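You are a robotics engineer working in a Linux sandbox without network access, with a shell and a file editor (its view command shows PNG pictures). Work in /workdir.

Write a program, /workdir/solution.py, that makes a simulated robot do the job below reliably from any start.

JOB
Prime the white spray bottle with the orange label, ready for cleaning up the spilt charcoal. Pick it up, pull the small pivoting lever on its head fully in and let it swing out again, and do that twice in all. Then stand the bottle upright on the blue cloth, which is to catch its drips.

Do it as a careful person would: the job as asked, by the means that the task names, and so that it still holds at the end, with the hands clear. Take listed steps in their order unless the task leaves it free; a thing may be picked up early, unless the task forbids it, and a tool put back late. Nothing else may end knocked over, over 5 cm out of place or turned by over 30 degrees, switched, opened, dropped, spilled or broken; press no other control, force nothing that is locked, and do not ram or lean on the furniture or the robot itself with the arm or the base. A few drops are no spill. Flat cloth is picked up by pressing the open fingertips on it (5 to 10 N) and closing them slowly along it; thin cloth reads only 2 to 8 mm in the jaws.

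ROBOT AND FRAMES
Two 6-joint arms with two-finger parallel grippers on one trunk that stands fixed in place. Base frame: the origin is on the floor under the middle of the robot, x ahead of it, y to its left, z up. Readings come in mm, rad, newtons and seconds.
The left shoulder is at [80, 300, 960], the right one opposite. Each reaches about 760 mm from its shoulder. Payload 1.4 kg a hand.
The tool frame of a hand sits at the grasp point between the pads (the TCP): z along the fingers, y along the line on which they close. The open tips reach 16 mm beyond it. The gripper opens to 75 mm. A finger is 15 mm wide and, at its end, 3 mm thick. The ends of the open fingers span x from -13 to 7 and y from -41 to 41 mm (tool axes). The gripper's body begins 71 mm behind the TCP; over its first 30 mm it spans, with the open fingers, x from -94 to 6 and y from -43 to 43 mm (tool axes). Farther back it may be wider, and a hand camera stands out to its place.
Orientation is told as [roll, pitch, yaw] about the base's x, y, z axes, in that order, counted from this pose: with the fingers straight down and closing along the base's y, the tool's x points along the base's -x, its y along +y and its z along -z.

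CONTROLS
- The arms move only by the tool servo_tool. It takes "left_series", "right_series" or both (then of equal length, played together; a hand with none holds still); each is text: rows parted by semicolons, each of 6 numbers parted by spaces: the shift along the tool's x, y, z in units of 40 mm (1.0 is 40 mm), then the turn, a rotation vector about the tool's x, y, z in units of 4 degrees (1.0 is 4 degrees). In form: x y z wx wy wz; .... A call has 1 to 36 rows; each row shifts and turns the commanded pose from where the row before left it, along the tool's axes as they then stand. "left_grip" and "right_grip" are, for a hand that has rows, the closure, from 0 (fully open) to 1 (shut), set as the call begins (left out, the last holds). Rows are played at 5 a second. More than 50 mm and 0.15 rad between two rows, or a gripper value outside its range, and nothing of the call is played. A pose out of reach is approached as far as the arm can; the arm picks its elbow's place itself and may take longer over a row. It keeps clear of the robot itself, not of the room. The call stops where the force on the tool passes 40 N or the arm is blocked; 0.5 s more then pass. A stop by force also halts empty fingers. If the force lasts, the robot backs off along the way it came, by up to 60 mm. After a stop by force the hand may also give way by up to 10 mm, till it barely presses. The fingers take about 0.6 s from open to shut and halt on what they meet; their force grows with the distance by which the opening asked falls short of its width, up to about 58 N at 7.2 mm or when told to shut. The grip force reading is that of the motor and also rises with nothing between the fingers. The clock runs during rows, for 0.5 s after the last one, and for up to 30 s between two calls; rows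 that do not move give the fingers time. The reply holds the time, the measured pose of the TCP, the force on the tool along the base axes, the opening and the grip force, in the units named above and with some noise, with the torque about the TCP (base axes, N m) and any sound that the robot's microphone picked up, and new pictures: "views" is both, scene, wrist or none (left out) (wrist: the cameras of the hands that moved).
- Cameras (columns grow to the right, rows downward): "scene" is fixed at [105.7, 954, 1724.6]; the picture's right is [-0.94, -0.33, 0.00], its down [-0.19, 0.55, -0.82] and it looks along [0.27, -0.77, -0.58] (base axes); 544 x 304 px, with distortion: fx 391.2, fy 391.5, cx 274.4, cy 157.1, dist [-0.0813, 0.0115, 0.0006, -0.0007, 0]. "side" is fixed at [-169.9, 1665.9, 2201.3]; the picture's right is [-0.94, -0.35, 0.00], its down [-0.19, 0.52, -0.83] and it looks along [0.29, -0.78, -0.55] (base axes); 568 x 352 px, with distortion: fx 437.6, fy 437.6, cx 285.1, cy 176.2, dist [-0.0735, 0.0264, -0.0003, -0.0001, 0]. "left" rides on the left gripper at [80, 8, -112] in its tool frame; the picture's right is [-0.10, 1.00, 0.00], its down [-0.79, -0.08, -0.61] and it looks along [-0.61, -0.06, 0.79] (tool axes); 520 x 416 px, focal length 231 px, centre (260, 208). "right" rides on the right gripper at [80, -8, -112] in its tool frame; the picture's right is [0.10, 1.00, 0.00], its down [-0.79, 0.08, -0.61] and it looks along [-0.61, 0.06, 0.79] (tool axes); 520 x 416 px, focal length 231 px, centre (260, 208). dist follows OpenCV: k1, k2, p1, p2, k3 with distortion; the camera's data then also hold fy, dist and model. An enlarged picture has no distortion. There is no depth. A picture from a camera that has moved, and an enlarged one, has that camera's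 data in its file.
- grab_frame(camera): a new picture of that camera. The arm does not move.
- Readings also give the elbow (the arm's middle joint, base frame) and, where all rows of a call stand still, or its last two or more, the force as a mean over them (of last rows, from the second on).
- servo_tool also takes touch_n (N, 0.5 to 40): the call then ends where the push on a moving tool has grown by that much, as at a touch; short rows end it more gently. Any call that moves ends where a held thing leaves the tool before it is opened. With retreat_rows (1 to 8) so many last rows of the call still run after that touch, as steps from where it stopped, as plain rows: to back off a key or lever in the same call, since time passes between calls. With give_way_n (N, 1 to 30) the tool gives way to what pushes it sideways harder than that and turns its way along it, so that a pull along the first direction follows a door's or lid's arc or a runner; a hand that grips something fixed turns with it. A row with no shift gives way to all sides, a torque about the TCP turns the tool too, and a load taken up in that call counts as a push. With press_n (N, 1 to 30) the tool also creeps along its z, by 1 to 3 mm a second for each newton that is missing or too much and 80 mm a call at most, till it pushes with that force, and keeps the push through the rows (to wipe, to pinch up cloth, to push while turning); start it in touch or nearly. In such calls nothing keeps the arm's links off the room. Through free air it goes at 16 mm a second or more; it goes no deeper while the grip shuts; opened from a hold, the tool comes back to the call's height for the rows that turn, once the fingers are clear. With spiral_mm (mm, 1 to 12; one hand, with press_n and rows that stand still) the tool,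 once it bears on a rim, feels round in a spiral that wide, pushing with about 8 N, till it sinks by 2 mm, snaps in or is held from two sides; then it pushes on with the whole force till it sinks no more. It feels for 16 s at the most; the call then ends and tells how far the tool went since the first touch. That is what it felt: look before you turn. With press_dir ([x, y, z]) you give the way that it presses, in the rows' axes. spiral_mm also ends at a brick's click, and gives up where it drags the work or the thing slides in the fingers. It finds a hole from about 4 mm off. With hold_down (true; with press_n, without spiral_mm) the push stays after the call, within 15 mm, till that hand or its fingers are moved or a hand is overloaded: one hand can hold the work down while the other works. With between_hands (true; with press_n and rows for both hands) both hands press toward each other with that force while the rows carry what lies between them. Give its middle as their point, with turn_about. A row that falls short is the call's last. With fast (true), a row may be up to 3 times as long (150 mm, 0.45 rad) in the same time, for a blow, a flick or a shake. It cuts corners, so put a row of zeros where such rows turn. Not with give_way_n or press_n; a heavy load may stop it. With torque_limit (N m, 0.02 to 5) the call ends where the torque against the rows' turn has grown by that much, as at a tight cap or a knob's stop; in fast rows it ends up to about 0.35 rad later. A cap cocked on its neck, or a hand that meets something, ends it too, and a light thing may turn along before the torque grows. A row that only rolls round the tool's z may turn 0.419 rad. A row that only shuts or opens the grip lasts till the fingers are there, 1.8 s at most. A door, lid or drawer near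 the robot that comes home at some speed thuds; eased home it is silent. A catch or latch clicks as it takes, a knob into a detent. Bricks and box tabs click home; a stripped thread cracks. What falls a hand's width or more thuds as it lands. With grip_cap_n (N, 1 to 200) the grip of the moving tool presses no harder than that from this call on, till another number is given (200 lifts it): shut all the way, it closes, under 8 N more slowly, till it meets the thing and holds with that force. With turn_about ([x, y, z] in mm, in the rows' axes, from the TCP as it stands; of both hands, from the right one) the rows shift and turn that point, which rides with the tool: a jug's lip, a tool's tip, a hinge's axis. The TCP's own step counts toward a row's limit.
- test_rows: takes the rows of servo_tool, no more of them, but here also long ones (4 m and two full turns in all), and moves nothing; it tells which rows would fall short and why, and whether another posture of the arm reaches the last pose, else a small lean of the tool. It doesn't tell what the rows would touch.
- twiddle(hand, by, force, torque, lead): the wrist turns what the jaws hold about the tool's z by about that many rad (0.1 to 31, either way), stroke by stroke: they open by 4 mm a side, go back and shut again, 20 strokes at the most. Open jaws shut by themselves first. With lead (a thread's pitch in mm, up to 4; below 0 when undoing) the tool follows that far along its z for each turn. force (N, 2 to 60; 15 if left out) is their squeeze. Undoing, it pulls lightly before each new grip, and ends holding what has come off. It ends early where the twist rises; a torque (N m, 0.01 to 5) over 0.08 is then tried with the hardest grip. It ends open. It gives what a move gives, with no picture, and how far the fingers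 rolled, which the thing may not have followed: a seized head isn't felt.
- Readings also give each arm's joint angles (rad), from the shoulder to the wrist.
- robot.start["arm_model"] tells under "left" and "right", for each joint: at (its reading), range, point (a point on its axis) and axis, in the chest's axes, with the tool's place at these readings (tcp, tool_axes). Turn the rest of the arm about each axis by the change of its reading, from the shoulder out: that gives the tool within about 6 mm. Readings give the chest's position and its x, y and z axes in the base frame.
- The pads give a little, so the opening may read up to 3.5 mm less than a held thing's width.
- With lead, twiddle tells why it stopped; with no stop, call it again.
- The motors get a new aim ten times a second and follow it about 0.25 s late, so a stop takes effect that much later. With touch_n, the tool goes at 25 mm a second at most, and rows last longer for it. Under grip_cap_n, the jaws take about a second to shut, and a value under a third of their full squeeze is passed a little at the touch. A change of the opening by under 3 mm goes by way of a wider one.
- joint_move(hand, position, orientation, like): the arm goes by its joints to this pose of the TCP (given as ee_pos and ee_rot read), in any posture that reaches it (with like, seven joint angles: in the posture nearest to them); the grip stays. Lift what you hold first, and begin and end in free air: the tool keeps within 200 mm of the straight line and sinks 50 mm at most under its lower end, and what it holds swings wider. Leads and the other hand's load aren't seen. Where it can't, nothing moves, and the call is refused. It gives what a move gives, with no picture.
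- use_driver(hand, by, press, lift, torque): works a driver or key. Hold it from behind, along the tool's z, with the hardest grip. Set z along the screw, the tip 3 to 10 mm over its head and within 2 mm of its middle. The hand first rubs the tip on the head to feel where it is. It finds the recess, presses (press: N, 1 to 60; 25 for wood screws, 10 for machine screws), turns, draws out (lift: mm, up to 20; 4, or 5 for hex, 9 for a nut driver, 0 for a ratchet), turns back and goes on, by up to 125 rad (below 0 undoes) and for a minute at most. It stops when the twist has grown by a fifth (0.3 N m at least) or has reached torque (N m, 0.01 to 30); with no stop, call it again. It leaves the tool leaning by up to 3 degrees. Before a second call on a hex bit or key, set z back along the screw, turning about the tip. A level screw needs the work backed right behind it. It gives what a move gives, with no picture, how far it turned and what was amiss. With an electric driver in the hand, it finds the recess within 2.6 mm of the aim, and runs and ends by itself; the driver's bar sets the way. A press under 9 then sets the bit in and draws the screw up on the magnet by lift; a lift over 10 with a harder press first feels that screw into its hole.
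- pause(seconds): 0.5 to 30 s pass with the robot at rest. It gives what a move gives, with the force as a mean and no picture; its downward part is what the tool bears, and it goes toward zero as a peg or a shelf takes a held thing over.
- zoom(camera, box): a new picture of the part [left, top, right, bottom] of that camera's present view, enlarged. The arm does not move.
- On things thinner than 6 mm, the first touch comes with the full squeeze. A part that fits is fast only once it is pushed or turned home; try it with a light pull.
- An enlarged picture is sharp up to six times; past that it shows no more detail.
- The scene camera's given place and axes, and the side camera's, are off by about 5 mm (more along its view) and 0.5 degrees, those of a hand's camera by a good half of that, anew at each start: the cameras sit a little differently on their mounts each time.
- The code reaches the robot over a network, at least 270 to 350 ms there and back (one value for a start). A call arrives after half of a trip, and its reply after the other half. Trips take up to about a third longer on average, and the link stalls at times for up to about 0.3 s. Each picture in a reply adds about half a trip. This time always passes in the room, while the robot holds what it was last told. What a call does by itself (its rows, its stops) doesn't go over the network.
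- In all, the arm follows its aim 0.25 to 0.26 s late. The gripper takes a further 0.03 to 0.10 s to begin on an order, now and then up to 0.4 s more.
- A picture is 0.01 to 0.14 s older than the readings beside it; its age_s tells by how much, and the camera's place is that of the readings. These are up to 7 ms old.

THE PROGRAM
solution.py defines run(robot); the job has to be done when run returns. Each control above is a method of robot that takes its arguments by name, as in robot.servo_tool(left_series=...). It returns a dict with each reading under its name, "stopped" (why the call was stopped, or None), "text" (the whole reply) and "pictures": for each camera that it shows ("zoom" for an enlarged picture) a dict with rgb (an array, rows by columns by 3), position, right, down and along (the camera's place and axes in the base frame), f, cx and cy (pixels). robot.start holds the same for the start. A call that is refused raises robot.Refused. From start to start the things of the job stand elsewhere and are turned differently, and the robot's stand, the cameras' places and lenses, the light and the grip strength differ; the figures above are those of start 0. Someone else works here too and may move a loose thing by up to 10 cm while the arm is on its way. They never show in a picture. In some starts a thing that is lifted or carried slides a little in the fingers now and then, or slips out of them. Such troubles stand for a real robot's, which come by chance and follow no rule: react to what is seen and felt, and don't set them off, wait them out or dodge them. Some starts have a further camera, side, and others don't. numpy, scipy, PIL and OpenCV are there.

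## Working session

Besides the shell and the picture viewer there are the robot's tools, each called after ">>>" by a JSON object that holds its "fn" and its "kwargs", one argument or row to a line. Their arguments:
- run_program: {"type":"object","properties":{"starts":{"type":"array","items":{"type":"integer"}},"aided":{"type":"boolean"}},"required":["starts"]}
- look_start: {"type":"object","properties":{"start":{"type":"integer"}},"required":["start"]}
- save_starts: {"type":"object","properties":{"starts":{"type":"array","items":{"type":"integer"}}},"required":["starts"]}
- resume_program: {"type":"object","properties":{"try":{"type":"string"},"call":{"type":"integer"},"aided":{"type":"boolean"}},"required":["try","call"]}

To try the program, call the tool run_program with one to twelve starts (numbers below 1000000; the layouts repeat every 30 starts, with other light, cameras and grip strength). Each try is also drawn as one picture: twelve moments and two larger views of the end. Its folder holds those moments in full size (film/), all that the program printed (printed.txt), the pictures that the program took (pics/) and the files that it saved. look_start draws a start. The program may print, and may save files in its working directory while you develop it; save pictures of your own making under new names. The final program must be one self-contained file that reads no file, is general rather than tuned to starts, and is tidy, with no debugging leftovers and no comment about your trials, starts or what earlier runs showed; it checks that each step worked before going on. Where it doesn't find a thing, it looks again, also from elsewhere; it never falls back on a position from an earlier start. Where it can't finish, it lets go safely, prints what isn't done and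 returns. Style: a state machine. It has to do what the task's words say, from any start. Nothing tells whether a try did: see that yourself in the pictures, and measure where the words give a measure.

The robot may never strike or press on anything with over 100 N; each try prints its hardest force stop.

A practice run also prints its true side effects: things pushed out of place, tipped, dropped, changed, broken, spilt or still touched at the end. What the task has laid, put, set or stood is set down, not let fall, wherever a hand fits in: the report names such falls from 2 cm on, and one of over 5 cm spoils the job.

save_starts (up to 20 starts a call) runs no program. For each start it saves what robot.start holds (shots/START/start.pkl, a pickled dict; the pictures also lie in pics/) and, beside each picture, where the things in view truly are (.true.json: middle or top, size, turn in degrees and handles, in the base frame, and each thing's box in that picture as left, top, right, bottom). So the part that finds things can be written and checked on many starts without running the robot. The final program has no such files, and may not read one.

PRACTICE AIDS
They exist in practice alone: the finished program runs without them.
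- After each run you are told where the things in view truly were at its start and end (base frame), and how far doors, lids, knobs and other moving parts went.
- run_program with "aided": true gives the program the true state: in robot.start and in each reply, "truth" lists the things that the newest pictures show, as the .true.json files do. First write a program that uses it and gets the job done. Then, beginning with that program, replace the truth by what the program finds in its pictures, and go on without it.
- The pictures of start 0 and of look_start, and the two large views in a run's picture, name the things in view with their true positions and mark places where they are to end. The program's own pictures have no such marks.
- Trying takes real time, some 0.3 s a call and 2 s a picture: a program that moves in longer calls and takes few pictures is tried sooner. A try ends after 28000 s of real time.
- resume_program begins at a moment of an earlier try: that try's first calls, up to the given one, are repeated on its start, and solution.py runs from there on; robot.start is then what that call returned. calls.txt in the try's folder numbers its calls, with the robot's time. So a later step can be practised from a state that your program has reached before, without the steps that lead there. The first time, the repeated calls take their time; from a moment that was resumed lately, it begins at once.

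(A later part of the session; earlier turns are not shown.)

>>> {"fn": "run_program", "kwargs": {
  "starts": [1042,1043,1044,1045,1046,1047,1048,1049,1067,1080],
  "aided": false
}}

```text
start 1042: the program ran to its end; ended at 90 s after 53 calls; force stops 0; side effects: none; picture: runs/043_start1042/film.png
truly, at the start (base frame, mm): spray bottle middle [458.0, -144.0, 1045.0], turned -95.0 degrees; spray bottle trigger middle [461.0, -107.0, 1135.0], turned to -0.0 degrees (shut 0.0, open 20.0); face cloth middle [572.0, 178.0, 913.0], its own corners [[441.0, 299.0, 913.0], [449.0, 56.0, 914.0], [695.0, 63.0, 913.0], [687.0, 305.0, 914.0]], 100% lying open; pill box's Monday lid middle [422.0, 546.0, 784.0], turned to -0.0 degrees (shut 0.0, open 125.0); pill box's Tuesday lid middle [448.0, 545.0, 784.0], turned to -0.0 degrees (shut 0.0, open 125.0); pill box's Wednesday lid middle [474.0, 543.0, 784.0], turned to -0.0 degrees (shut 0.0, open 125.0); pill box's Thursday lid middle [500.0, 541.0, 784.0], turned to -0.0 degrees (shut 0.0, open 125.0); pill box middle [500.0, 542.0, 771.0], turned -4.0 degrees; pill box's Friday lid middle [526.0, 539.0, 784.0], turned to -0.0 degrees (shut 0.0, open 125.0); pill box's Saturday lid middle [552.0, 537.0, 784.0], turned to -0.0 degrees (shut 0.0, open 125.0); pill box's Sunday lid middle [578.0, 536.0, 784.0], turned to -0.0 degrees (shut 0.0, open 125.0); top sink unit drawer middle [626.0, 102.0, 779.0], slid to 0.0 (shut 0.0, open 475.0); kitchen scale tare button middle [450.0, 681.0, 779.0], slid to -0.0 (shut 0.0, open 2.0)
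truly, at the end (base frame, mm): spray bottle middle [560.0, 169.0, 1048.0], turned -59.0 degrees; spray bottle trigger middle [541.0, 201.0, 1139.0], turned to -0.0 degrees (shut 0.0, open 20.0); face cloth middle [572.0, 178.0, 913.0], its own corners [[441.0, 299.0, 913.0], [449.0, 56.0, 914.0], [695.0, 63.0, 913.0], [687.0, 305.0, 914.0]], 100% lying open
truly, parts that move: spray bottle trigger turns from 0 (shut) to 20 (open) degrees: -0 at the start, -0 to 20 on the way, -0 at the end; pill box's Monday lid turns from 0 (shut) to 125 (open) degrees: -0 at the start, -0 to -0 on the way, -0 at the end; pill box's Tuesday lid turns from 0 (shut) to 125 (open) degrees: -0 at the start, -0 to -0 on the way, -0 at the end; pill box's Wednesday lid turns from 0 (shut) to 125 (open) degrees: -0 at the start, -0 to -0 on the way, -0 at the end; pill box's Thursday lid turns from 0 (shut) to 125 (open) degrees: -0 at the start, -0 to -0 on the way, -0 at the end; pill box's Friday lid turns from 0 (shut) to 125 (open) degrees: -0 at the start, -0 to -0 on the way, -0 at the end; pill box's Saturday lid turns from 0 (shut) to 125 (open) degrees: -0 at the start, -0 to -0 on the way, -0 at the end; pill box's Sunday lid turns from 0 (shut) to 125 (open) degrees: -0 at the start, -0 to -0 on the way, -0 at the end
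Done: the bottle is primed and stands on the cloth.

start 1043: the program ran to its end; ended at 89 s after 53 calls; force stops 0; side effects: none; picture: runs/043_start1043/film.png
truly, at the start (base frame, mm): spray bottle middle [454.0, -175.0, 1045.0], turned 88.0 degrees; spray bottle trigger middle [453.0, -212.0, 1135.0], turned to -0.0 degrees (shut 0.0, open 20.0); face cloth middle [572.0, 128.0, 913.0], its own corners [[441.0, 249.0, 913.0], [449.0, 6.0, 914.0], [695.0, 13.0, 913.0], [687.0, 255.0, 914.0]], 100% lying open; pill box's Monday lid middle [422.0, 496.0, 784.0], turned to -0.0 degrees (shut 0.0, open 125.0); pill box's Tuesday lid middle [448.0, 495.0, 784.0], turned to -0.0 degrees (shut 0.0, open 125.0); pill box's Wednesday lid middle [474.0, 493.0, 784.0], turned to -0.0 degrees (shut 0.0, open 125.0); pill box's Thursday lid middle [500.0, 491.0, 784.0], turned to -0.0 degrees (shut 0.0, open 125.0); pill box middle [500.0, 492.0, 771.0], turned -4.0 degrees; pill box's Friday lid middle [526.0, 489.0, 784.0], turned to -0.0 degrees (shut 0.0, open 125.0); pill box's Saturday lid middle [552.0, 487.0, 784.0], turned to -0.0 degrees (shut 0.0, open 125.0); pill box's Sunday lid middle [578.0, 486.0, 784.0], turned to -0.0 degrees (shut 0.0, open 125.0); kitchen scale tare button middle [450.0, 631.0, 779.0], slid to -0.0 (shut 0.0, open 2.0); top sink unit drawer middle [626.0, 52.0, 779.0], slid to 0.0 (shut 0.0, open 475.0)
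truly, at the end (base frame, mm): spray bottle middle [563.0, 121.0, 1048.0], turned 109.0 degrees; spray bottle trigger middle [575.0, 87.0, 1139.0], turned to -0.0 degrees (shut 0.0, open 20.0); face cloth middle [572.0, 128.0, 913.0], its own corners [[441.0, 249.0, 913.0], [449.0, 6.0, 914.0], [695.0, 13.0, 913.0], [687.0, 255.0, 914.0]], 100% lying open; pill box's Monday lid middle [422.0, 496.0, 784.0], turned to -0.0 degrees (shut 0.0, open 125.0); pill box's Tuesday lid middle [448.0, 495.0, 784.0], turned to -0.0 degrees (shut 0.0, open 125.0)
truly, parts that move: spray bottle trigger turns from 0 (shut) to 20 (open) degrees: -0 at the start, -0 to 20 on the way, -0 at the end; pill box's Monday lid turns from 0 (shut) to 125 (open) degrees: -0 at the start, -0 to -0 on the way, -0 at the end; pill box's Tuesday lid turns from 0 (shut) to 125 (open) degrees: -0 at the start, -0 to -0 on the way, -0 at the end; pill box's Wednesday lid turns from 0 (shut) to 125 (open) degrees: -0 at the start, -0 to -0 on the way, -0 at the end; pill box's Thursday lid turns from 0 (shut) to 125 (open) degrees: -0 at the start, -0 to -0 on the way, -0 at the end; pill box's Friday lid turns from 0 (shut) to 125 (open) degrees: -0 at the start, -0 to -0 on the way, -0 at the end; pill box's Saturday lid turns from 0 (shut) to 125 (open) degrees: -0 at the start, -0 to -0 on the way, -0 at the end; pill box's Sunday lid turns from 0 (shut) to 125 (open) degrees: -0 at the start, -0 to -0 on the way, -0 at the end
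Done: the bottle is primed and stands on the cloth.

start 1044: the program ran to its end; ended at 172 s after 103 calls; force stops 0; side effects: none; picture: runs/043_start1044/film.png
truly, at the start (base frame, mm): spray bottle middle [650.0, -94.0, 1045.0], turned 173.0 degrees; spray bottle trigger middle [687.0, -99.0, 1135.0], turned to -0.0 degrees (shut 0.0, open 20.0); face cloth middle [522.0, 178.0, 913.0], its own corners [[391.0, 299.0, 913.0], [399.0, 56.0, 914.0], [645.0, 63.0, 913.0], [637.0, 305.0, 914.0]], 100% lying open; pill box's Monday lid middle [372.0, 546.0, 784.0], turned to -0.0 degrees (shut 0.0, open 125.0); pill box's Tuesday lid middle [398.0, 545.0, 784.0], turned to -0.0 degrees (shut 0.0, open 125.0); pill box's Wednesday lid middle [424.0, 543.0, 784.0], turned to -0.0 degrees (shut 0.0, open 125.0); pill box's Thursday lid middle [450.0, 541.0, 784.0], turned to -0.0 degrees (shut 0.0, open 125.0); pill box's Friday lid middle [476.0, 539.0, 784.0], turned to -0.0 degrees (shut 0.0, open 125.0); pill box middle [450.0, 542.0, 771.0], turned -4.0 degrees; pill box's Saturday lid middle [502.0, 537.0, 784.0], turned to -0.0 degrees (shut 0.0, open 125.0); pill box's Sunday lid middle [528.0, 536.0, 784.0], turned to -0.0 degrees (shut 0.0, open 125.0); top sink unit drawer middle [576.0, 102.0, 779.0], slid to 0.0 (shut 0.0, open 475.0)
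truly, at the end (base frame, mm): spray bottle middle [507.0, 182.0, 1048.0], turned -131.0 degrees; spray bottle trigger middle [531.0, 209.0, 1139.0], turned to -0.0 degrees (shut 0.0, open 20.0); face cloth middle [522.0, 179.0, 913.0], its own corners [[391.0, 299.0, 913.0], [399.0, 57.0, 914.0], [645.0, 63.0, 913.0], [637.0, 305.0, 914.0]], 100% lying open
truly, parts that move: spray bottle trigger turns from 0 (shut) to 20 (open) degrees: -0 at the start, -0 to 20 on the way, -0 at the end; pill box's Monday lid turns from 0 (shut) to 125 (open) degrees: -0 at the start, -0 to -0 on the way, -0 at the end; pill box's Tuesday lid turns from 0 (shut) to 125 (open) degrees: -0 at the start, -0 to -0 on the way, -0 at the end; pill box's Wednesday lid turns from 0 (shut) to 125 (open) degrees: -0 at the start, -0 to -0 on the way, -0 at the end; pill box's Thursday lid turns from 0 (shut) to 125 (open) degrees: -0 at the start, -0 to -0 on the way, -0 at the end; pill box's Friday lid turns from 0 (shut) to 125 (open) degrees: -0 at the start, -0 to -0 on the way, -0 at the end; pill box's Saturday lid turns from 0 (shut) to 125 (open) degrees: -0 at the start, -0 to -0 on the way, -0 at the end; pill box's Sunday lid turns from 0 (shut) to 125 (open) degrees: -0 at the start, -0 to -0 on the way, -0 at the end
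PICK: the right camera does not show the bottle where it was
PICK: the right camera does not show the bottle where it was
PICK: the right camera does not show the bottle where it was
PICK: the right camera does not show the bottle where it was
PICK: the right camera does not show the bottle where it was
PICK: the left camera does not show the bottle where it was
Done: the bottle is primed and stands on the cloth.

start 1045: the program ran to its end; ended at 90 s after 57 calls; force stops 0; side effects: none; picture: runs/043_start1045/film.png
truly, at the start (base frame, mm): spray bottle middle [643.0, -144.0, 1045.0], turned 171.0 degrees; spray bottle trigger middle [680.0, -150.0, 1135.0], turned to -0.0 degrees (shut 0.0, open 20.0); face cloth middle [572.0, 78.0, 913.0], its own corners [[441.0, 199.0, 913.0], [449.0, -44.0, 914.0], [695.0, -37.0, 913.0], [687.0, 205.0, 914.0]], 100% lying open; pill box's Monday lid middle [422.0, 446.0, 784.0], turned to -0.0 degrees (shut 0.0, open 125.0); pill box's Tuesday lid middle [448.0, 445.0, 784.0], turned to -0.0 degrees (shut 0.0, open 125.0); pill box's Wednesday lid middle [474.0, 443.0, 784.0], turned to -0.0 degrees (shut 0.0, open 125.0); pill box's Thursday lid middle [500.0, 441.0, 784.0], turned to -0.0 degrees (shut 0.0, open 125.0); pill box middle [500.0, 442.0, 771.0], turned -4.0 degrees; pill box's Friday lid middle [526.0, 439.0, 784.0], turned to -0.0 degrees (shut 0.0, open 125.0); pill box's Saturday lid middle [552.0, 437.0, 784.0], turned to -0.0 degrees (shut 0.0, open 125.0); pill box's Sunday lid middle [578.0, 436.0, 784.0], turned to -0.0 degrees (shut 0.0, open 125.0); kitchen scale tare button middle [450.0, 581.0, 779.0], slid to -0.0 (shut 0.0, open 2.0); kitchen scale middle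 [540.0, 630.0, 769.0], turned -94.0 degrees; top sink unit drawer middle [626.0, 2.0, 779.0], slid to 0.0 (shut 0.0, open 475.0)
truly, at the end (base frame, mm): spray bottle middle [577.0, 83.0, 1048.0], turned -130.0 degrees; spray bottle trigger middle [599.0, 111.0, 1139.0], turned to -0.0 degrees (shut 0.0, open 20.0); face cloth middle [572.0, 78.0, 913.0], its own corners [[441.0, 199.0, 913.0], [449.0, -44.0, 914.0], [695.0, -37.0, 913.0], [687.0, 205.0, 914.0]], 100% lying open; pill box's Monday lid middle [422.0, 446.0, 784.0], turned to -0.0 degrees (shut 0.0, open 125.0); pill box's Tuesday lid middle [448.0, 445.0, 784.0], turned to -0.0 degrees (shut 0.0, open 125.0); pill box's Wednesday lid middle [474.0, 443.0, 784.0], turned to -0.0 degrees (shut 0.0, open 125.0); pill box's Thursday lid middle [500.0, 441.0, 784.0], turned to -0.0 degrees (shut 0.0, open 125.0); pill box's Friday lid middle [526.0, 439.0, 784.0], turned to -0.0 degrees (shut 0.0, open 125.0); pill box middle [500.0, 442.0, 771.0], turned -4.0 degrees; pill box's Saturday lid middle [552.0, 437.0, 784.0], turned to -0.0 degrees (shut 0.0, open 125.0)
truly, parts that move: spray bottle trigger turns from 0 (shut) to 20 (open) degrees: -0 at the start, -0 to 20 on the way, -0 at the end; pill box's Monday lid turns from 0 (shut) to 125 (open) degrees: -0 at the start, -0 to -0 on the way, -0 at the end; pill box's Tuesday lid turns from 0 (shut) to 125 (open) degrees: -0 at the start, -0 to -0 on the way, -0 at the end; pill box's Wednesday lid turns from 0 (shut) to 125 (open) degrees: -0 at the start, -0 to -0 on the way, -0 at the end; pill box's Thursday lid turns from 0 (shut) to 125 (open) degrees: -0 at the start, -0 to -0 on the way, -0 at the end; pill box's Friday lid turns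 from 0 (shut) to 125 (open) degrees: -0 at the start, -0 to -0 on the way, -0 at the end; pill box's Saturday lid turns from 0 (shut) to 125 (open) degrees: -0 at the start, -0 to -0 on the way, -0 at the end; pill box's Sunday lid turns from 0 (shut) to 125 (open) degrees: -0 at the start, -0 to -0 on the way, -0 at the end
Done: the bottle is primed and stands on the cloth.

start 1046: the program ran to its end; ended at 88 s after 53 calls; force stops 0; side effects: none; picture: runs/043_start1046/film.png
truly, at the start (base frame, mm): spray bottle middle [495.0, -222.0, 1045.0], turned -145.0 degrees; spray bottle trigger middle [525.0, -201.0, 1135.0], turned to -0.0 degrees (shut 0.0, open 20.0); face cloth middle [522.0, 128.0, 913.0], its own corners [[391.0, 249.0, 913.0], [399.0, 6.0, 914.0], [645.0, 13.0, 913.0], [637.0, 255.0, 914.0]], 100% lying open; pill box's Monday lid middle [372.0, 496.0, 784.0], turned to -0.0 degrees (shut 0.0, open 125.0); pill box's Tuesday lid middle [398.0, 495.0, 784.0], turned to -0.0 degrees (shut 0.0, open 125.0); pill box's Wednesday lid middle [424.0, 493.0, 784.0], turned to -0.0 degrees (shut 0.0, open 125.0); pill box's Thursday lid middle [450.0, 491.0, 784.0], turned to -0.0 degrees (shut 0.0, open 125.0); pill box's Friday lid middle [476.0, 489.0, 784.0], turned to -0.0 degrees (shut 0.0, open 125.0); pill box middle [450.0, 492.0, 771.0], turned -4.0 degrees; kitchen scale tare button middle [400.0, 631.0, 779.0], slid to -0.0 (shut 0.0, open 2.0); kitchen scale middle [490.0, 680.0, 769.0], turned -94.0 degrees
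truly, at the end (base frame, mm): spray bottle middle [541.0, 122.0, 1048.0], turned -111.0 degrees; spray bottle trigger middle [553.0, 155.0, 1139.0], turned to -0.0 degrees (shut 0.0, open 20.0); face cloth middle [522.0, 129.0, 913.0], its own corners [[391.0, 249.0, 913.0], [400.0, 7.0, 914.0], [646.0, 13.0, 913.0], [637.0, 256.0, 914.0]], 100% lying open
truly, parts that move: spray bottle trigger turns from 0 (shut) to 20 (open) degrees: -0 at the start, -0 to 20 on the way, -0 at the end; pill box's Monday lid turns from 0 (shut) to 125 (open) degrees: -0 at the start, -0 to -0 on the way, -0 at the end; pill box's Tuesday lid turns from 0 (shut) to 125 (open) degrees: -0 at the start, -0 to -0 on the way, -0 at the end; pill box's Wednesday lid turns from 0 (shut) to 125 (open) degrees: -0 at the start, -0 to -0 on the way, -0 at the end; pill box's Thursday lid turns from 0 (shut) to 125 (open) degrees: -0 at the start, -0 to -0 on the way, -0 at the end; pill box's Friday lid turns from 0 (shut) to 125 (open) degrees: -0 at the start, -0 to -0 on the way, -0 at the end; kitchen scale tare button slides from 0 (shut) to 2 (open) mm: -0 at the start, -0 to -0 on the way, -0 at the end; tap spout turns from 0 (shut) to 60 (open) degrees: 0 at the start, 0 to 0 on the way, 0 at the end
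Done: the bottle is primed and stands on the cloth.

start 1047: the program ran to its end; ended at 126 s after 75 calls; force stops 0; side effects: none; picture: runs/043_start1047/film.png
truly, at the start (base frame, mm): spray bottle middle [509.0, -214.0, 1045.0], turned 85.0 degrees; spray bottle trigger middle [506.0, -251.0, 1135.0], turned to -0.0 degrees (shut 0.0, open 20.0); face cloth middle [572.0, 78.0, 913.0], its own corners [[441.0, 199.0, 913.0], [449.0, -44.0, 914.0], [695.0, -37.0, 913.0], [687.0, 205.0, 914.0]], 100% lying open; pill box's Monday lid middle [422.0, 446.0, 784.0], turned to -0.0 degrees (shut 0.0, open 125.0); pill box's Tuesday lid middle [448.0, 445.0, 784.0], turned to -0.0 degrees (shut 0.0, open 125.0); pill box's Wednesday lid middle [474.0, 443.0, 784.0], turned to -0.0 degrees (shut 0.0, open 125.0); pill box's Thursday lid middle [500.0, 441.0, 784.0], turned to -0.0 degrees (shut 0.0, open 125.0); pill box middle [500.0, 442.0, 771.0], turned -4.0 degrees; pill box's Friday lid middle [526.0, 439.0, 784.0], turned to -0.0 degrees (shut 0.0, open 125.0); pill box's Saturday lid middle [552.0, 437.0, 784.0], turned to -0.0 degrees (shut 0.0, open 125.0); pill box's Sunday lid middle [578.0, 436.0, 784.0], turned to -0.0 degrees (shut 0.0, open 125.0); kitchen scale tare button middle [450.0, 581.0, 779.0], slid to -0.0 (shut 0.0, open 2.0); kitchen scale middle [540.0, 630.0, 769.0], turned -94.0 degrees; top sink unit drawer middle [626.0, 2.0, 779.0], slid to 0.0 (shut 0.0, open 475.0)
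truly, at the end (base frame, mm): spray bottle middle [562.0, 81.0, 1048.0], turned 51.0 degrees; spray bottle trigger middle [538.0, 52.0, 1139.0], turned to -0.0 degrees (shut 0.0, open 20.0); face cloth middle [572.0, 78.0, 913.0], its own corners [[441.0, 199.0, 913.0], [449.0, -44.0, 914.0], [695.0, -38.0, 913.0], [687.0, 205.0, 914.0]], 100% lying open; pill box's Monday lid middle [422.0, 446.0, 784.0], turned to -0.0 degrees (shut 0.0, open 125.0); pill box's Tuesday lid middle [448.0, 445.0, 784.0], turned to -0.0 degrees (shut 0.0, open 125.0); pill box's Wednesday lid middle [474.0, 443.0, 784.0], turned to -0.0 degrees (shut 0.0, open 125.0); pill box's Thursday lid middle [500.0, 441.0, 784.0], turned to -0.0 degrees (shut 0.0, open 125.0); pill box's Friday lid middle [526.0, 439.0, 784.0], turned to -0.0 degrees (shut 0.0, open 125.0); pill box middle [500.0, 442.0, 771.0], turned -4.0 degrees; pill box's Saturday lid middle [552.0, 437.0, 784.0], turned to -0.0 degrees (shut 0.0, open 125.0)
truly, parts that move: spray bottle trigger turns from 0 (shut) to 20 (open) degrees: -0 at the start, -0 to 20 on the way, -0 at the end; pill box's Monday lid turns from 0 (shut) to 125 (open) degrees: -0 at the start, -0 to -0 on the way, -0 at the end; pill box's Tuesday lid turns from 0 (shut) to 125 (open) degrees: -0 at the start, -0 to -0 on the way, -0 at the end; pill box's Wednesday lid turns from 0 (shut) to 125 (open) degrees: -0 at the start, -0 to -0 on the way, -0 at the end; pill box's Thursday lid turns from 0 (shut) to 125 (open) degrees: -0 at the start, -0 to -0 on the way, -0 at the end; pill box's Friday lid turns from 0 (shut) to 125 (open) degrees: -0 at the start, -0 to -0 on the way, -0 at the end; pill box's Saturday lid turns from 0 (shut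) to 125 (open) degrees: -0 at the start, -0 to -0 on the way, -0 at the end; pill box's Sunday lid turns from 0 (shut) to 125 (open) degrees: -0 at the start, -0 to -0 on the way, -0 at the end
DELIVER: stopped in row 17 (right hand): the held thing left the tool; the commanded pose is now the measured one
Done: the bottle is primed and stands on the cloth.

start 1048: the program ran to its end; ended at 84 s after 49 calls; force stops 0; side effects: none; picture: runs/043_start1048/film.png
truly, at the start (base frame, mm): spray bottle middle [507.0, -63.0, 1045.0], turned 95.0 degrees; spray bottle trigger middle [511.0, -100.0, 1135.0], turned to -0.0 degrees (shut 0.0, open 20.0); face cloth middle [572.0, 178.0, 913.0], its own corners [[441.0, 299.0, 913.0], [449.0, 56.0, 914.0], [695.0, 63.0, 913.0], [687.0, 305.0, 914.0]], 100% lying open; pill box's Monday lid middle [422.0, 546.0, 784.0], turned to -0.0 degrees (shut 0.0, open 125.0); pill box's Tuesday lid middle [448.0, 545.0, 784.0], turned to -0.0 degrees (shut 0.0, open 125.0); pill box's Wednesday lid middle [474.0, 543.0, 784.0], turned to -0.0 degrees (shut 0.0, open 125.0); pill box's Thursday lid middle [500.0, 541.0, 784.0], turned to -0.0 degrees (shut 0.0, open 125.0); pill box middle [500.0, 542.0, 771.0], turned -4.0 degrees; pill box's Friday lid middle [526.0, 539.0, 784.0], turned to -0.0 degrees (shut 0.0, open 125.0); pill box's Saturday lid middle [552.0, 537.0, 784.0], turned to -0.0 degrees (shut 0.0, open 125.0); pill box's Sunday lid middle [578.0, 536.0, 784.0], turned to -0.0 degrees (shut 0.0, open 125.0); top sink unit drawer middle [626.0, 102.0, 779.0], slid to 0.0 (shut 0.0, open 475.0); kitchen scale tare button middle [450.0, 681.0, 779.0], slid to -0.0 (shut 0.0, open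 2.0)
truly, at the end (base frame, mm): spray bottle middle [573.0, 184.0, 1049.0], turned 118.0 degrees; spray bottle trigger middle [588.0, 154.0, 1140.0], turned to -0.0 degrees (shut 0.0, open 20.0); face cloth middle [572.0, 178.0, 913.0], its own corners [[441.0, 299.0, 913.0], [449.0, 56.0, 914.0], [695.0, 62.0, 913.0], [687.0, 305.0, 914.0]], 100% lying open; pill box's Monday lid middle [422.0, 546.0, 784.0], turned to -0.0 degrees (shut 0.0, open 125.0)
truly, parts that move: spray bottle trigger turns from 0 (shut) to 20 (open) degrees: -0 at the start, -0 to 20 on the way, -0 at the end; pill box's Monday lid turns from 0 (shut) to 125 (open) degrees: -0 at the start, -0 to -0 on the way, -0 at the end; pill box's Tuesday lid turns from 0 (shut) to 125 (open) degrees: -0 at the start, -0 to -0 on the way, -0 at the end; pill box's Wednesday lid turns from 0 (shut) to 125 (open) degrees: -0 at the start, -0 to -0 on the way, -0 at the end; pill box's Thursday lid turns from 0 (shut) to 125 (open) degrees: -0 at the start, -0 to -0 on the way, -0 at the end; pill box's Friday lid turns from 0 (shut) to 125 (open) degrees: -0 at the start, -0 to -0 on the way, -0 at the end; pill box's Saturday lid turns from 0 (shut) to 125 (open) degrees: -0 at the start, -0 to -0 on the way, -0 at the end; pill box's Sunday lid turns from 0 (shut) to 125 (open) degrees: -0 at the start, -0 to -0 on the way, -0 at the end
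Done: the bottle is primed and stands on the cloth.

start 1049: the program ran to its end; ended at 85 s after 53 calls; force stops 0; side effects: none; picture: runs/043_start1049/film.png
truly, at the start (base frame, mm): spray bottle middle [606.0, -100.0, 1045.0], turned -145.0 degrees; spray bottle trigger middle [636.0, -79.0, 1135.0], turned to -0.0 degrees (shut 0.0, open 20.0); face cloth middle [572.0, 128.0, 913.0], its own corners [[441.0, 249.0, 913.0], [449.0, 6.0, 914.0], [695.0, 13.0, 913.0], [687.0, 255.0, 914.0]], 100% lying open; pill box's Monday lid middle [422.0, 496.0, 784.0], turned to -0.0 degrees (shut 0.0, open 125.0); pill box's Tuesday lid middle [448.0, 495.0, 784.0], turned to -0.0 degrees (shut 0.0, open 125.0); pill box's Wednesday lid middle [474.0, 493.0, 784.0], turned to -0.0 degrees (shut 0.0, open 125.0); pill box's Thursday lid middle [500.0, 491.0, 784.0], turned to -0.0 degrees (shut 0.0, open 125.0); pill box middle [500.0, 492.0, 771.0], turned -4.0 degrees; pill box's Friday lid middle [526.0, 489.0, 784.0], turned to -0.0 degrees (shut 0.0, open 125.0); pill box's Saturday lid middle [552.0, 487.0, 784.0], turned to -0.0 degrees (shut 0.0, open 125.0); pill box's Sunday lid middle [578.0, 486.0, 784.0], turned to -0.0 degrees (shut 0.0, open 125.0); kitchen scale tare button middle [450.0, 631.0, 779.0], slid to -0.0 (shut 0.0, open 2.0); top sink unit drawer middle [626.0, 52.0, 779.0], slid to 0.0 (shut 0.0, open 475.0)
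truly, at the end (base frame, mm): spray bottle middle [554.0, 117.0, 1048.0], turned -127.0 degrees; spray bottle trigger middle [575.0, 147.0, 1139.0], turned to -0.0 degrees (shut 0.0, open 20.0); face cloth middle [572.0, 128.0, 913.0], its own corners [[441.0, 249.0, 913.0], [449.0, 6.0, 914.0], [695.0, 13.0, 913.0], [687.0, 255.0, 914.0]], 100% lying open; pill box's Monday lid middle [422.0, 496.0, 784.0], turned to -0.0 degrees (shut 0.0, open 125.0); pill box's Tuesday lid middle [448.0, 495.0, 784.0], turned to -0.0 degrees (shut 0.0, open 125.0); pill box's Wednesday lid middle [474.0, 493.0, 784.0], turned to -0.0 degrees (shut 0.0, open 125.0); pill box's Thursday lid middle [500.0, 491.0, 784.0], turned to -0.0 degrees (shut 0.0, open 125.0); pill box's Friday lid middle [526.0, 489.0, 784.0], turned to -0.0 degrees (shut 0.0, open 125.0); pill box middle [500.0, 492.0, 771.0], turned -4.0 degrees
truly, parts that move: spray bottle trigger turns from 0 (shut) to 20 (open) degrees: -0 at the start, -0 to 20 on the way, -0 at the end; pill box's Monday lid turns from 0 (shut) to 125 (open) degrees: -0 at the start, -0 to -0 on the way, -0 at the end; pill box's Tuesday lid turns from 0 (shut) to 125 (open) degrees: -0 at the start, -0 to -0 on the way, -0 at the end; pill box's Wednesday lid turns from 0 (shut) to 125 (open) degrees: -0 at the start, -0 to -0 on the way, -0 at the end; pill box's Thursday lid turns from 0 (shut) to 125 (open) degrees: -0 at the start, -0 to -0 on the way, -0 at the end; pill box's Friday lid turns from 0 (shut) to 125 (open) degrees: -0 at the start, -0 to -0 on the way, -0 at the end; pill box's Saturday lid turns from 0 (shut) to 125 (open) degrees: -0 at the start, -0 to -0 on the way, -0 at the end; pill box's Sunday lid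 turns from 0 (shut) to 125 (open) degrees: -0 at the start, -0 to -0 on the way, -0 at the end
Done: the bottle is primed and stands on the cloth.

start 1067: the program ran to its end; ended at 84 s after 51 calls; force stops 0; side effects: none; picture: runs/043_start1067/film.png
truly, at the start (base frame, mm): spray bottle middle [524.0, -162.0, 1045.0], turned 22.0 degrees; spray bottle trigger middle [490.0, -176.0, 1135.0], turned to -0.0 degrees (shut 0.0, open 20.0); face cloth middle [572.0, 128.0, 913.0], its own corners [[441.0, 249.0, 913.0], [449.0, 6.0, 914.0], [695.0, 13.0, 913.0], [687.0, 255.0, 914.0]], 100% lying open; pill box's Monday lid middle [422.0, 496.0, 784.0], turned to -0.0 degrees (shut 0.0, open 125.0); pill box's Tuesday lid middle [448.0, 495.0, 784.0], turned to -0.0 degrees (shut 0.0, open 125.0); pill box's Wednesday lid middle [474.0, 493.0, 784.0], turned to -0.0 degrees (shut 0.0, open 125.0); pill box's Thursday lid middle [500.0, 491.0, 784.0], turned to -0.0 degrees (shut 0.0, open 125.0); pill box middle [500.0, 492.0, 771.0], turned -4.0 degrees; pill box's Friday lid middle [526.0, 489.0, 784.0], turned to -0.0 degrees (shut 0.0, open 125.0); pill box's Saturday lid middle [552.0, 487.0, 784.0], turned to -0.0 degrees (shut 0.0, open 125.0); pill box's Sunday lid middle [578.0, 486.0, 784.0], turned to -0.0 degrees (shut 0.0, open 125.0); top sink unit drawer middle [626.0, 52.0, 779.0], slid to 0.0 (shut 0.0, open 475.0)
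truly, at the end (base frame, mm): spray bottle middle [562.0, 113.0, 1048.0], turned 49.0 degrees; spray bottle trigger middle [539.0, 85.0, 1139.0], turned to -0.0 degrees (shut 0.0, open 20.0); face cloth middle [572.0, 128.0, 913.0], its own corners [[441.0, 249.0, 913.0], [449.0, 6.0, 914.0], [695.0, 13.0, 913.0], [687.0, 255.0, 914.0]], 100% lying open; pill box's Monday lid middle [422.0, 496.0, 784.0], turned to -0.0 degrees (shut 0.0, open 125.0); pill box's Tuesday lid middle [448.0, 495.0, 784.0], turned to -0.0 degrees (shut 0.0, open 125.0); pill box's Wednesday lid middle [474.0, 493.0, 784.0], turned to -0.0 degrees (shut 0.0, open 125.0); pill box's Thursday lid middle [500.0, 491.0, 784.0], turned to -0.0 degrees (shut 0.0, open 125.0); pill box's Friday lid middle [526.0, 489.0, 784.0], turned to -0.0 degrees (shut 0.0, open 125.0); pill box middle [500.0, 492.0, 771.0], turned -4.0 degrees
truly, parts that move: spray bottle trigger turns from 0 (shut) to 20 (open) degrees: -0 at the start, -0 to 20 on the way, -0 at the end; pill box's Monday lid turns from 0 (shut) to 125 (open) degrees: -0 at the start, -0 to -0 on the way, -0 at the end; pill box's Tuesday lid turns from 0 (shut) to 125 (open) degrees: -0 at the start, -0 to -0 on the way, -0 at the end; pill box's Wednesday lid turns from 0 (shut) to 125 (open) degrees: -0 at the start, -0 to -0 on the way, -0 at the end; pill box's Thursday lid turns from 0 (shut) to 125 (open) degrees: -0 at the start, -0 to -0 on the way, -0 at the end; pill box's Friday lid turns from 0 (shut) to 125 (open) degrees: -0 at the start, -0 to -0 on the way, -0 at the end; pill box's Saturday lid turns from 0 (shut) to 125 (open) degrees: -0 at the start, -0 to -0 on the way, -0 at the end; pill box's Sunday lid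 turns from 0 (shut) to 125 (open) degrees: -0 at the start, -0 to -0 on the way, -0 at the end
Done: the bottle is primed and stands on the cloth.

start 1080: the program ran to its end; ended at 111 s after 69 calls; force stops 0; side effects: none; picture: runs/043_start1080/film.png
truly, at the start (base frame, mm): spray bottle middle [583.0, -126.0, 1045.0], turned -152.0 degrees; spray bottle trigger middle [616.0, -109.0, 1135.0], turned to -0.0 degrees (shut 0.0, open 20.0); face cloth middle [572.0, 78.0, 913.0], its own corners [[441.0, 199.0, 913.0], [449.0, -44.0, 914.0], [695.0, -37.0, 913.0], [687.0, 205.0, 914.0]], 100% lying open; pill box's Monday lid middle [422.0, 446.0, 784.0], turned to -0.0 degrees (shut 0.0, open 125.0); pill box's Tuesday lid middle [448.0, 445.0, 784.0], turned to -0.0 degrees (shut 0.0, open 125.0); pill box's Wednesday lid middle [474.0, 443.0, 784.0], turned to -0.0 degrees (shut 0.0, open 125.0); pill box's Thursday lid middle [500.0, 441.0, 784.0], turned to -0.0 degrees (shut 0.0, open 125.0); pill box middle [500.0, 442.0, 771.0], turned -4.0 degrees; pill box's Friday lid middle [526.0, 439.0, 784.0], turned to -0.0 degrees (shut 0.0, open 125.0); pill box's Saturday lid middle [552.0, 437.0, 784.0], turned to -0.0 degrees (shut 0.0, open 125.0); pill box's Sunday lid middle [578.0, 436.0, 784.0], turned to -0.0 degrees (shut 0.0, open 125.0); kitchen scale tare button middle [450.0, 581.0, 779.0], slid to -0.0 (shut 0.0, open 2.0); kitchen scale middle [540.0, 630.0, 769.0], turned -94.0 degrees
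truly, at the end (base frame, mm): spray bottle middle [565.0, 72.0, 1048.0], turned -120.0 degrees; spray bottle trigger middle [580.0, 105.0, 1139.0], turned to -0.0 degrees (shut 0.0, open 20.0); face cloth middle [572.0, 78.0, 913.0], its own corners [[441.0, 199.0, 913.0], [449.0, -44.0, 914.0], [695.0, -38.0, 913.0], [687.0, 205.0, 914.0]], 100% lying open; pill box's Monday lid middle [422.0, 446.0, 784.0], turned to -0.0 degrees (shut 0.0, open 125.0); pill box's Tuesday lid middle [448.0, 445.0, 784.0], turned to -0.0 degrees (shut 0.0, open 125.0)
truly, parts that move: spray bottle trigger turns from 0 (shut) to 20 (open) degrees: -0 at the start, -0 to 20 on the way, -0 at the end; pill box's Monday lid turns from 0 (shut) to 125 (open) degrees: -0 at the start, -0 to -0 on the way, -0 at the end; pill box's Tuesday lid turns from 0 (shut) to 125 (open) degrees: -0 at the start, -0 to -0 on the way, -0 at the end; pill box's Wednesday lid turns from 0 (shut) to 125 (open) degrees: -0 at the start, -0 to -0 on the way, -0 at the end; pill box's Thursday lid turns from 0 (shut) to 125 (open) degrees: -0 at the start, -0 to -0 on the way, -0 at the end; pill box's Friday lid turns from 0 (shut) to 125 (open) degrees: -0 at the start, -0 to -0 on the way, -0 at the end; pill box's Saturday lid turns from 0 (shut) to 125 (open) degrees: -0 at the start, -0 to -0 on the way, -0 at the end; pill box's Sunday lid turns from 0 (shut) to 125 (open) degrees: -0 at the start, -0 to -0 on the way, -0 at the end
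LIFT: stopped in row 16 (right hand): the held thing left the tool; the commanded pose is now the measured one
Done: the bottle is primed and stands on the cloth.
```

```bash
cd /workdir; ls; ls runs | tail -15; wc -l src/* solution.py; ls runs/043_start1044; cat runs/043_start1044/printed.txt; ls runs/043_start1044/pics | head -80
```

```text
dev
keep
pics
runs
shots
solution.py
src
start0
038_start1037
039_start1037
040_start1037
041_start1037
042_start1037
043_start1042
043_start1043
043_start1044
043_start1045
043_start1046
043_start1047
043_start1048
043_start1049
043_start1067
043_start1080
    80 src/a_head.py
    78 src/b_kin.py
   391 src/c_vis.py
   244 src/d_plan.py
   137 src/e_arm.py
   326 src/f_job.py
  1256 solution.py
  2512 total
calls.txt
film
film.png
pics
printed.txt
solution.py
PICK: the right camera does not show the bottle where it was
PICK: the right camera does not show the bottle where it was
PICK: the right camera does not show the bottle where it was
PICK: the right camera does not show the bottle where it was
PICK: the right camera does not show the bottle where it was
PICK: the left camera does not show the bottle where it was
Done: the bottle is primed and stands on the cloth.
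000_left.json
000_left.png
000_right.json
000_right.png
000_scene.json
000_scene.png
000_side.json
000_side.png
006_scene.json
006_scene.png
007_side.json
007_side.png
008_zoom.json
008_zoom.png
011_right.json
011_right.png
013_scene.json
013_scene.png
014_side.json
014_side.png
015_zoom.json
015_zoom.png
018_right.json
018_right.png
020_right.json
020_right.png
023_scene.json
023_scene.png
024_side.json
024_side.png
025_zoom.json
025_zoom.png
028_right.json
028_right.png
030_scene.json
030_scene.png
031_side.json
031_side.png
032_zoom.json
032_zoom.png
035_right.json
035_right.png
037_scene.json
037_scene.png
038_side.json
038_side.png
039_zoom.json
039_zoom.png
042_right.json
042_right.png
044_scene.json
044_scene.png
045_side.json
045_side.png
046_zoom.json
046_zoom.png
049_left.json
049_left.png
051_left.json
051_left.png
054_left.json
054_left.png
056_left.json
056_left.png
058_left.json
058_left.png
061_left.json
061_left.png
066_scene.json
066_scene.png
067_side.json
067_side.png
068_zoom.json
068_zoom.png
071_right.json
071_right.png
073_right.json
073_right.png
075_right.json
075_right.png
```

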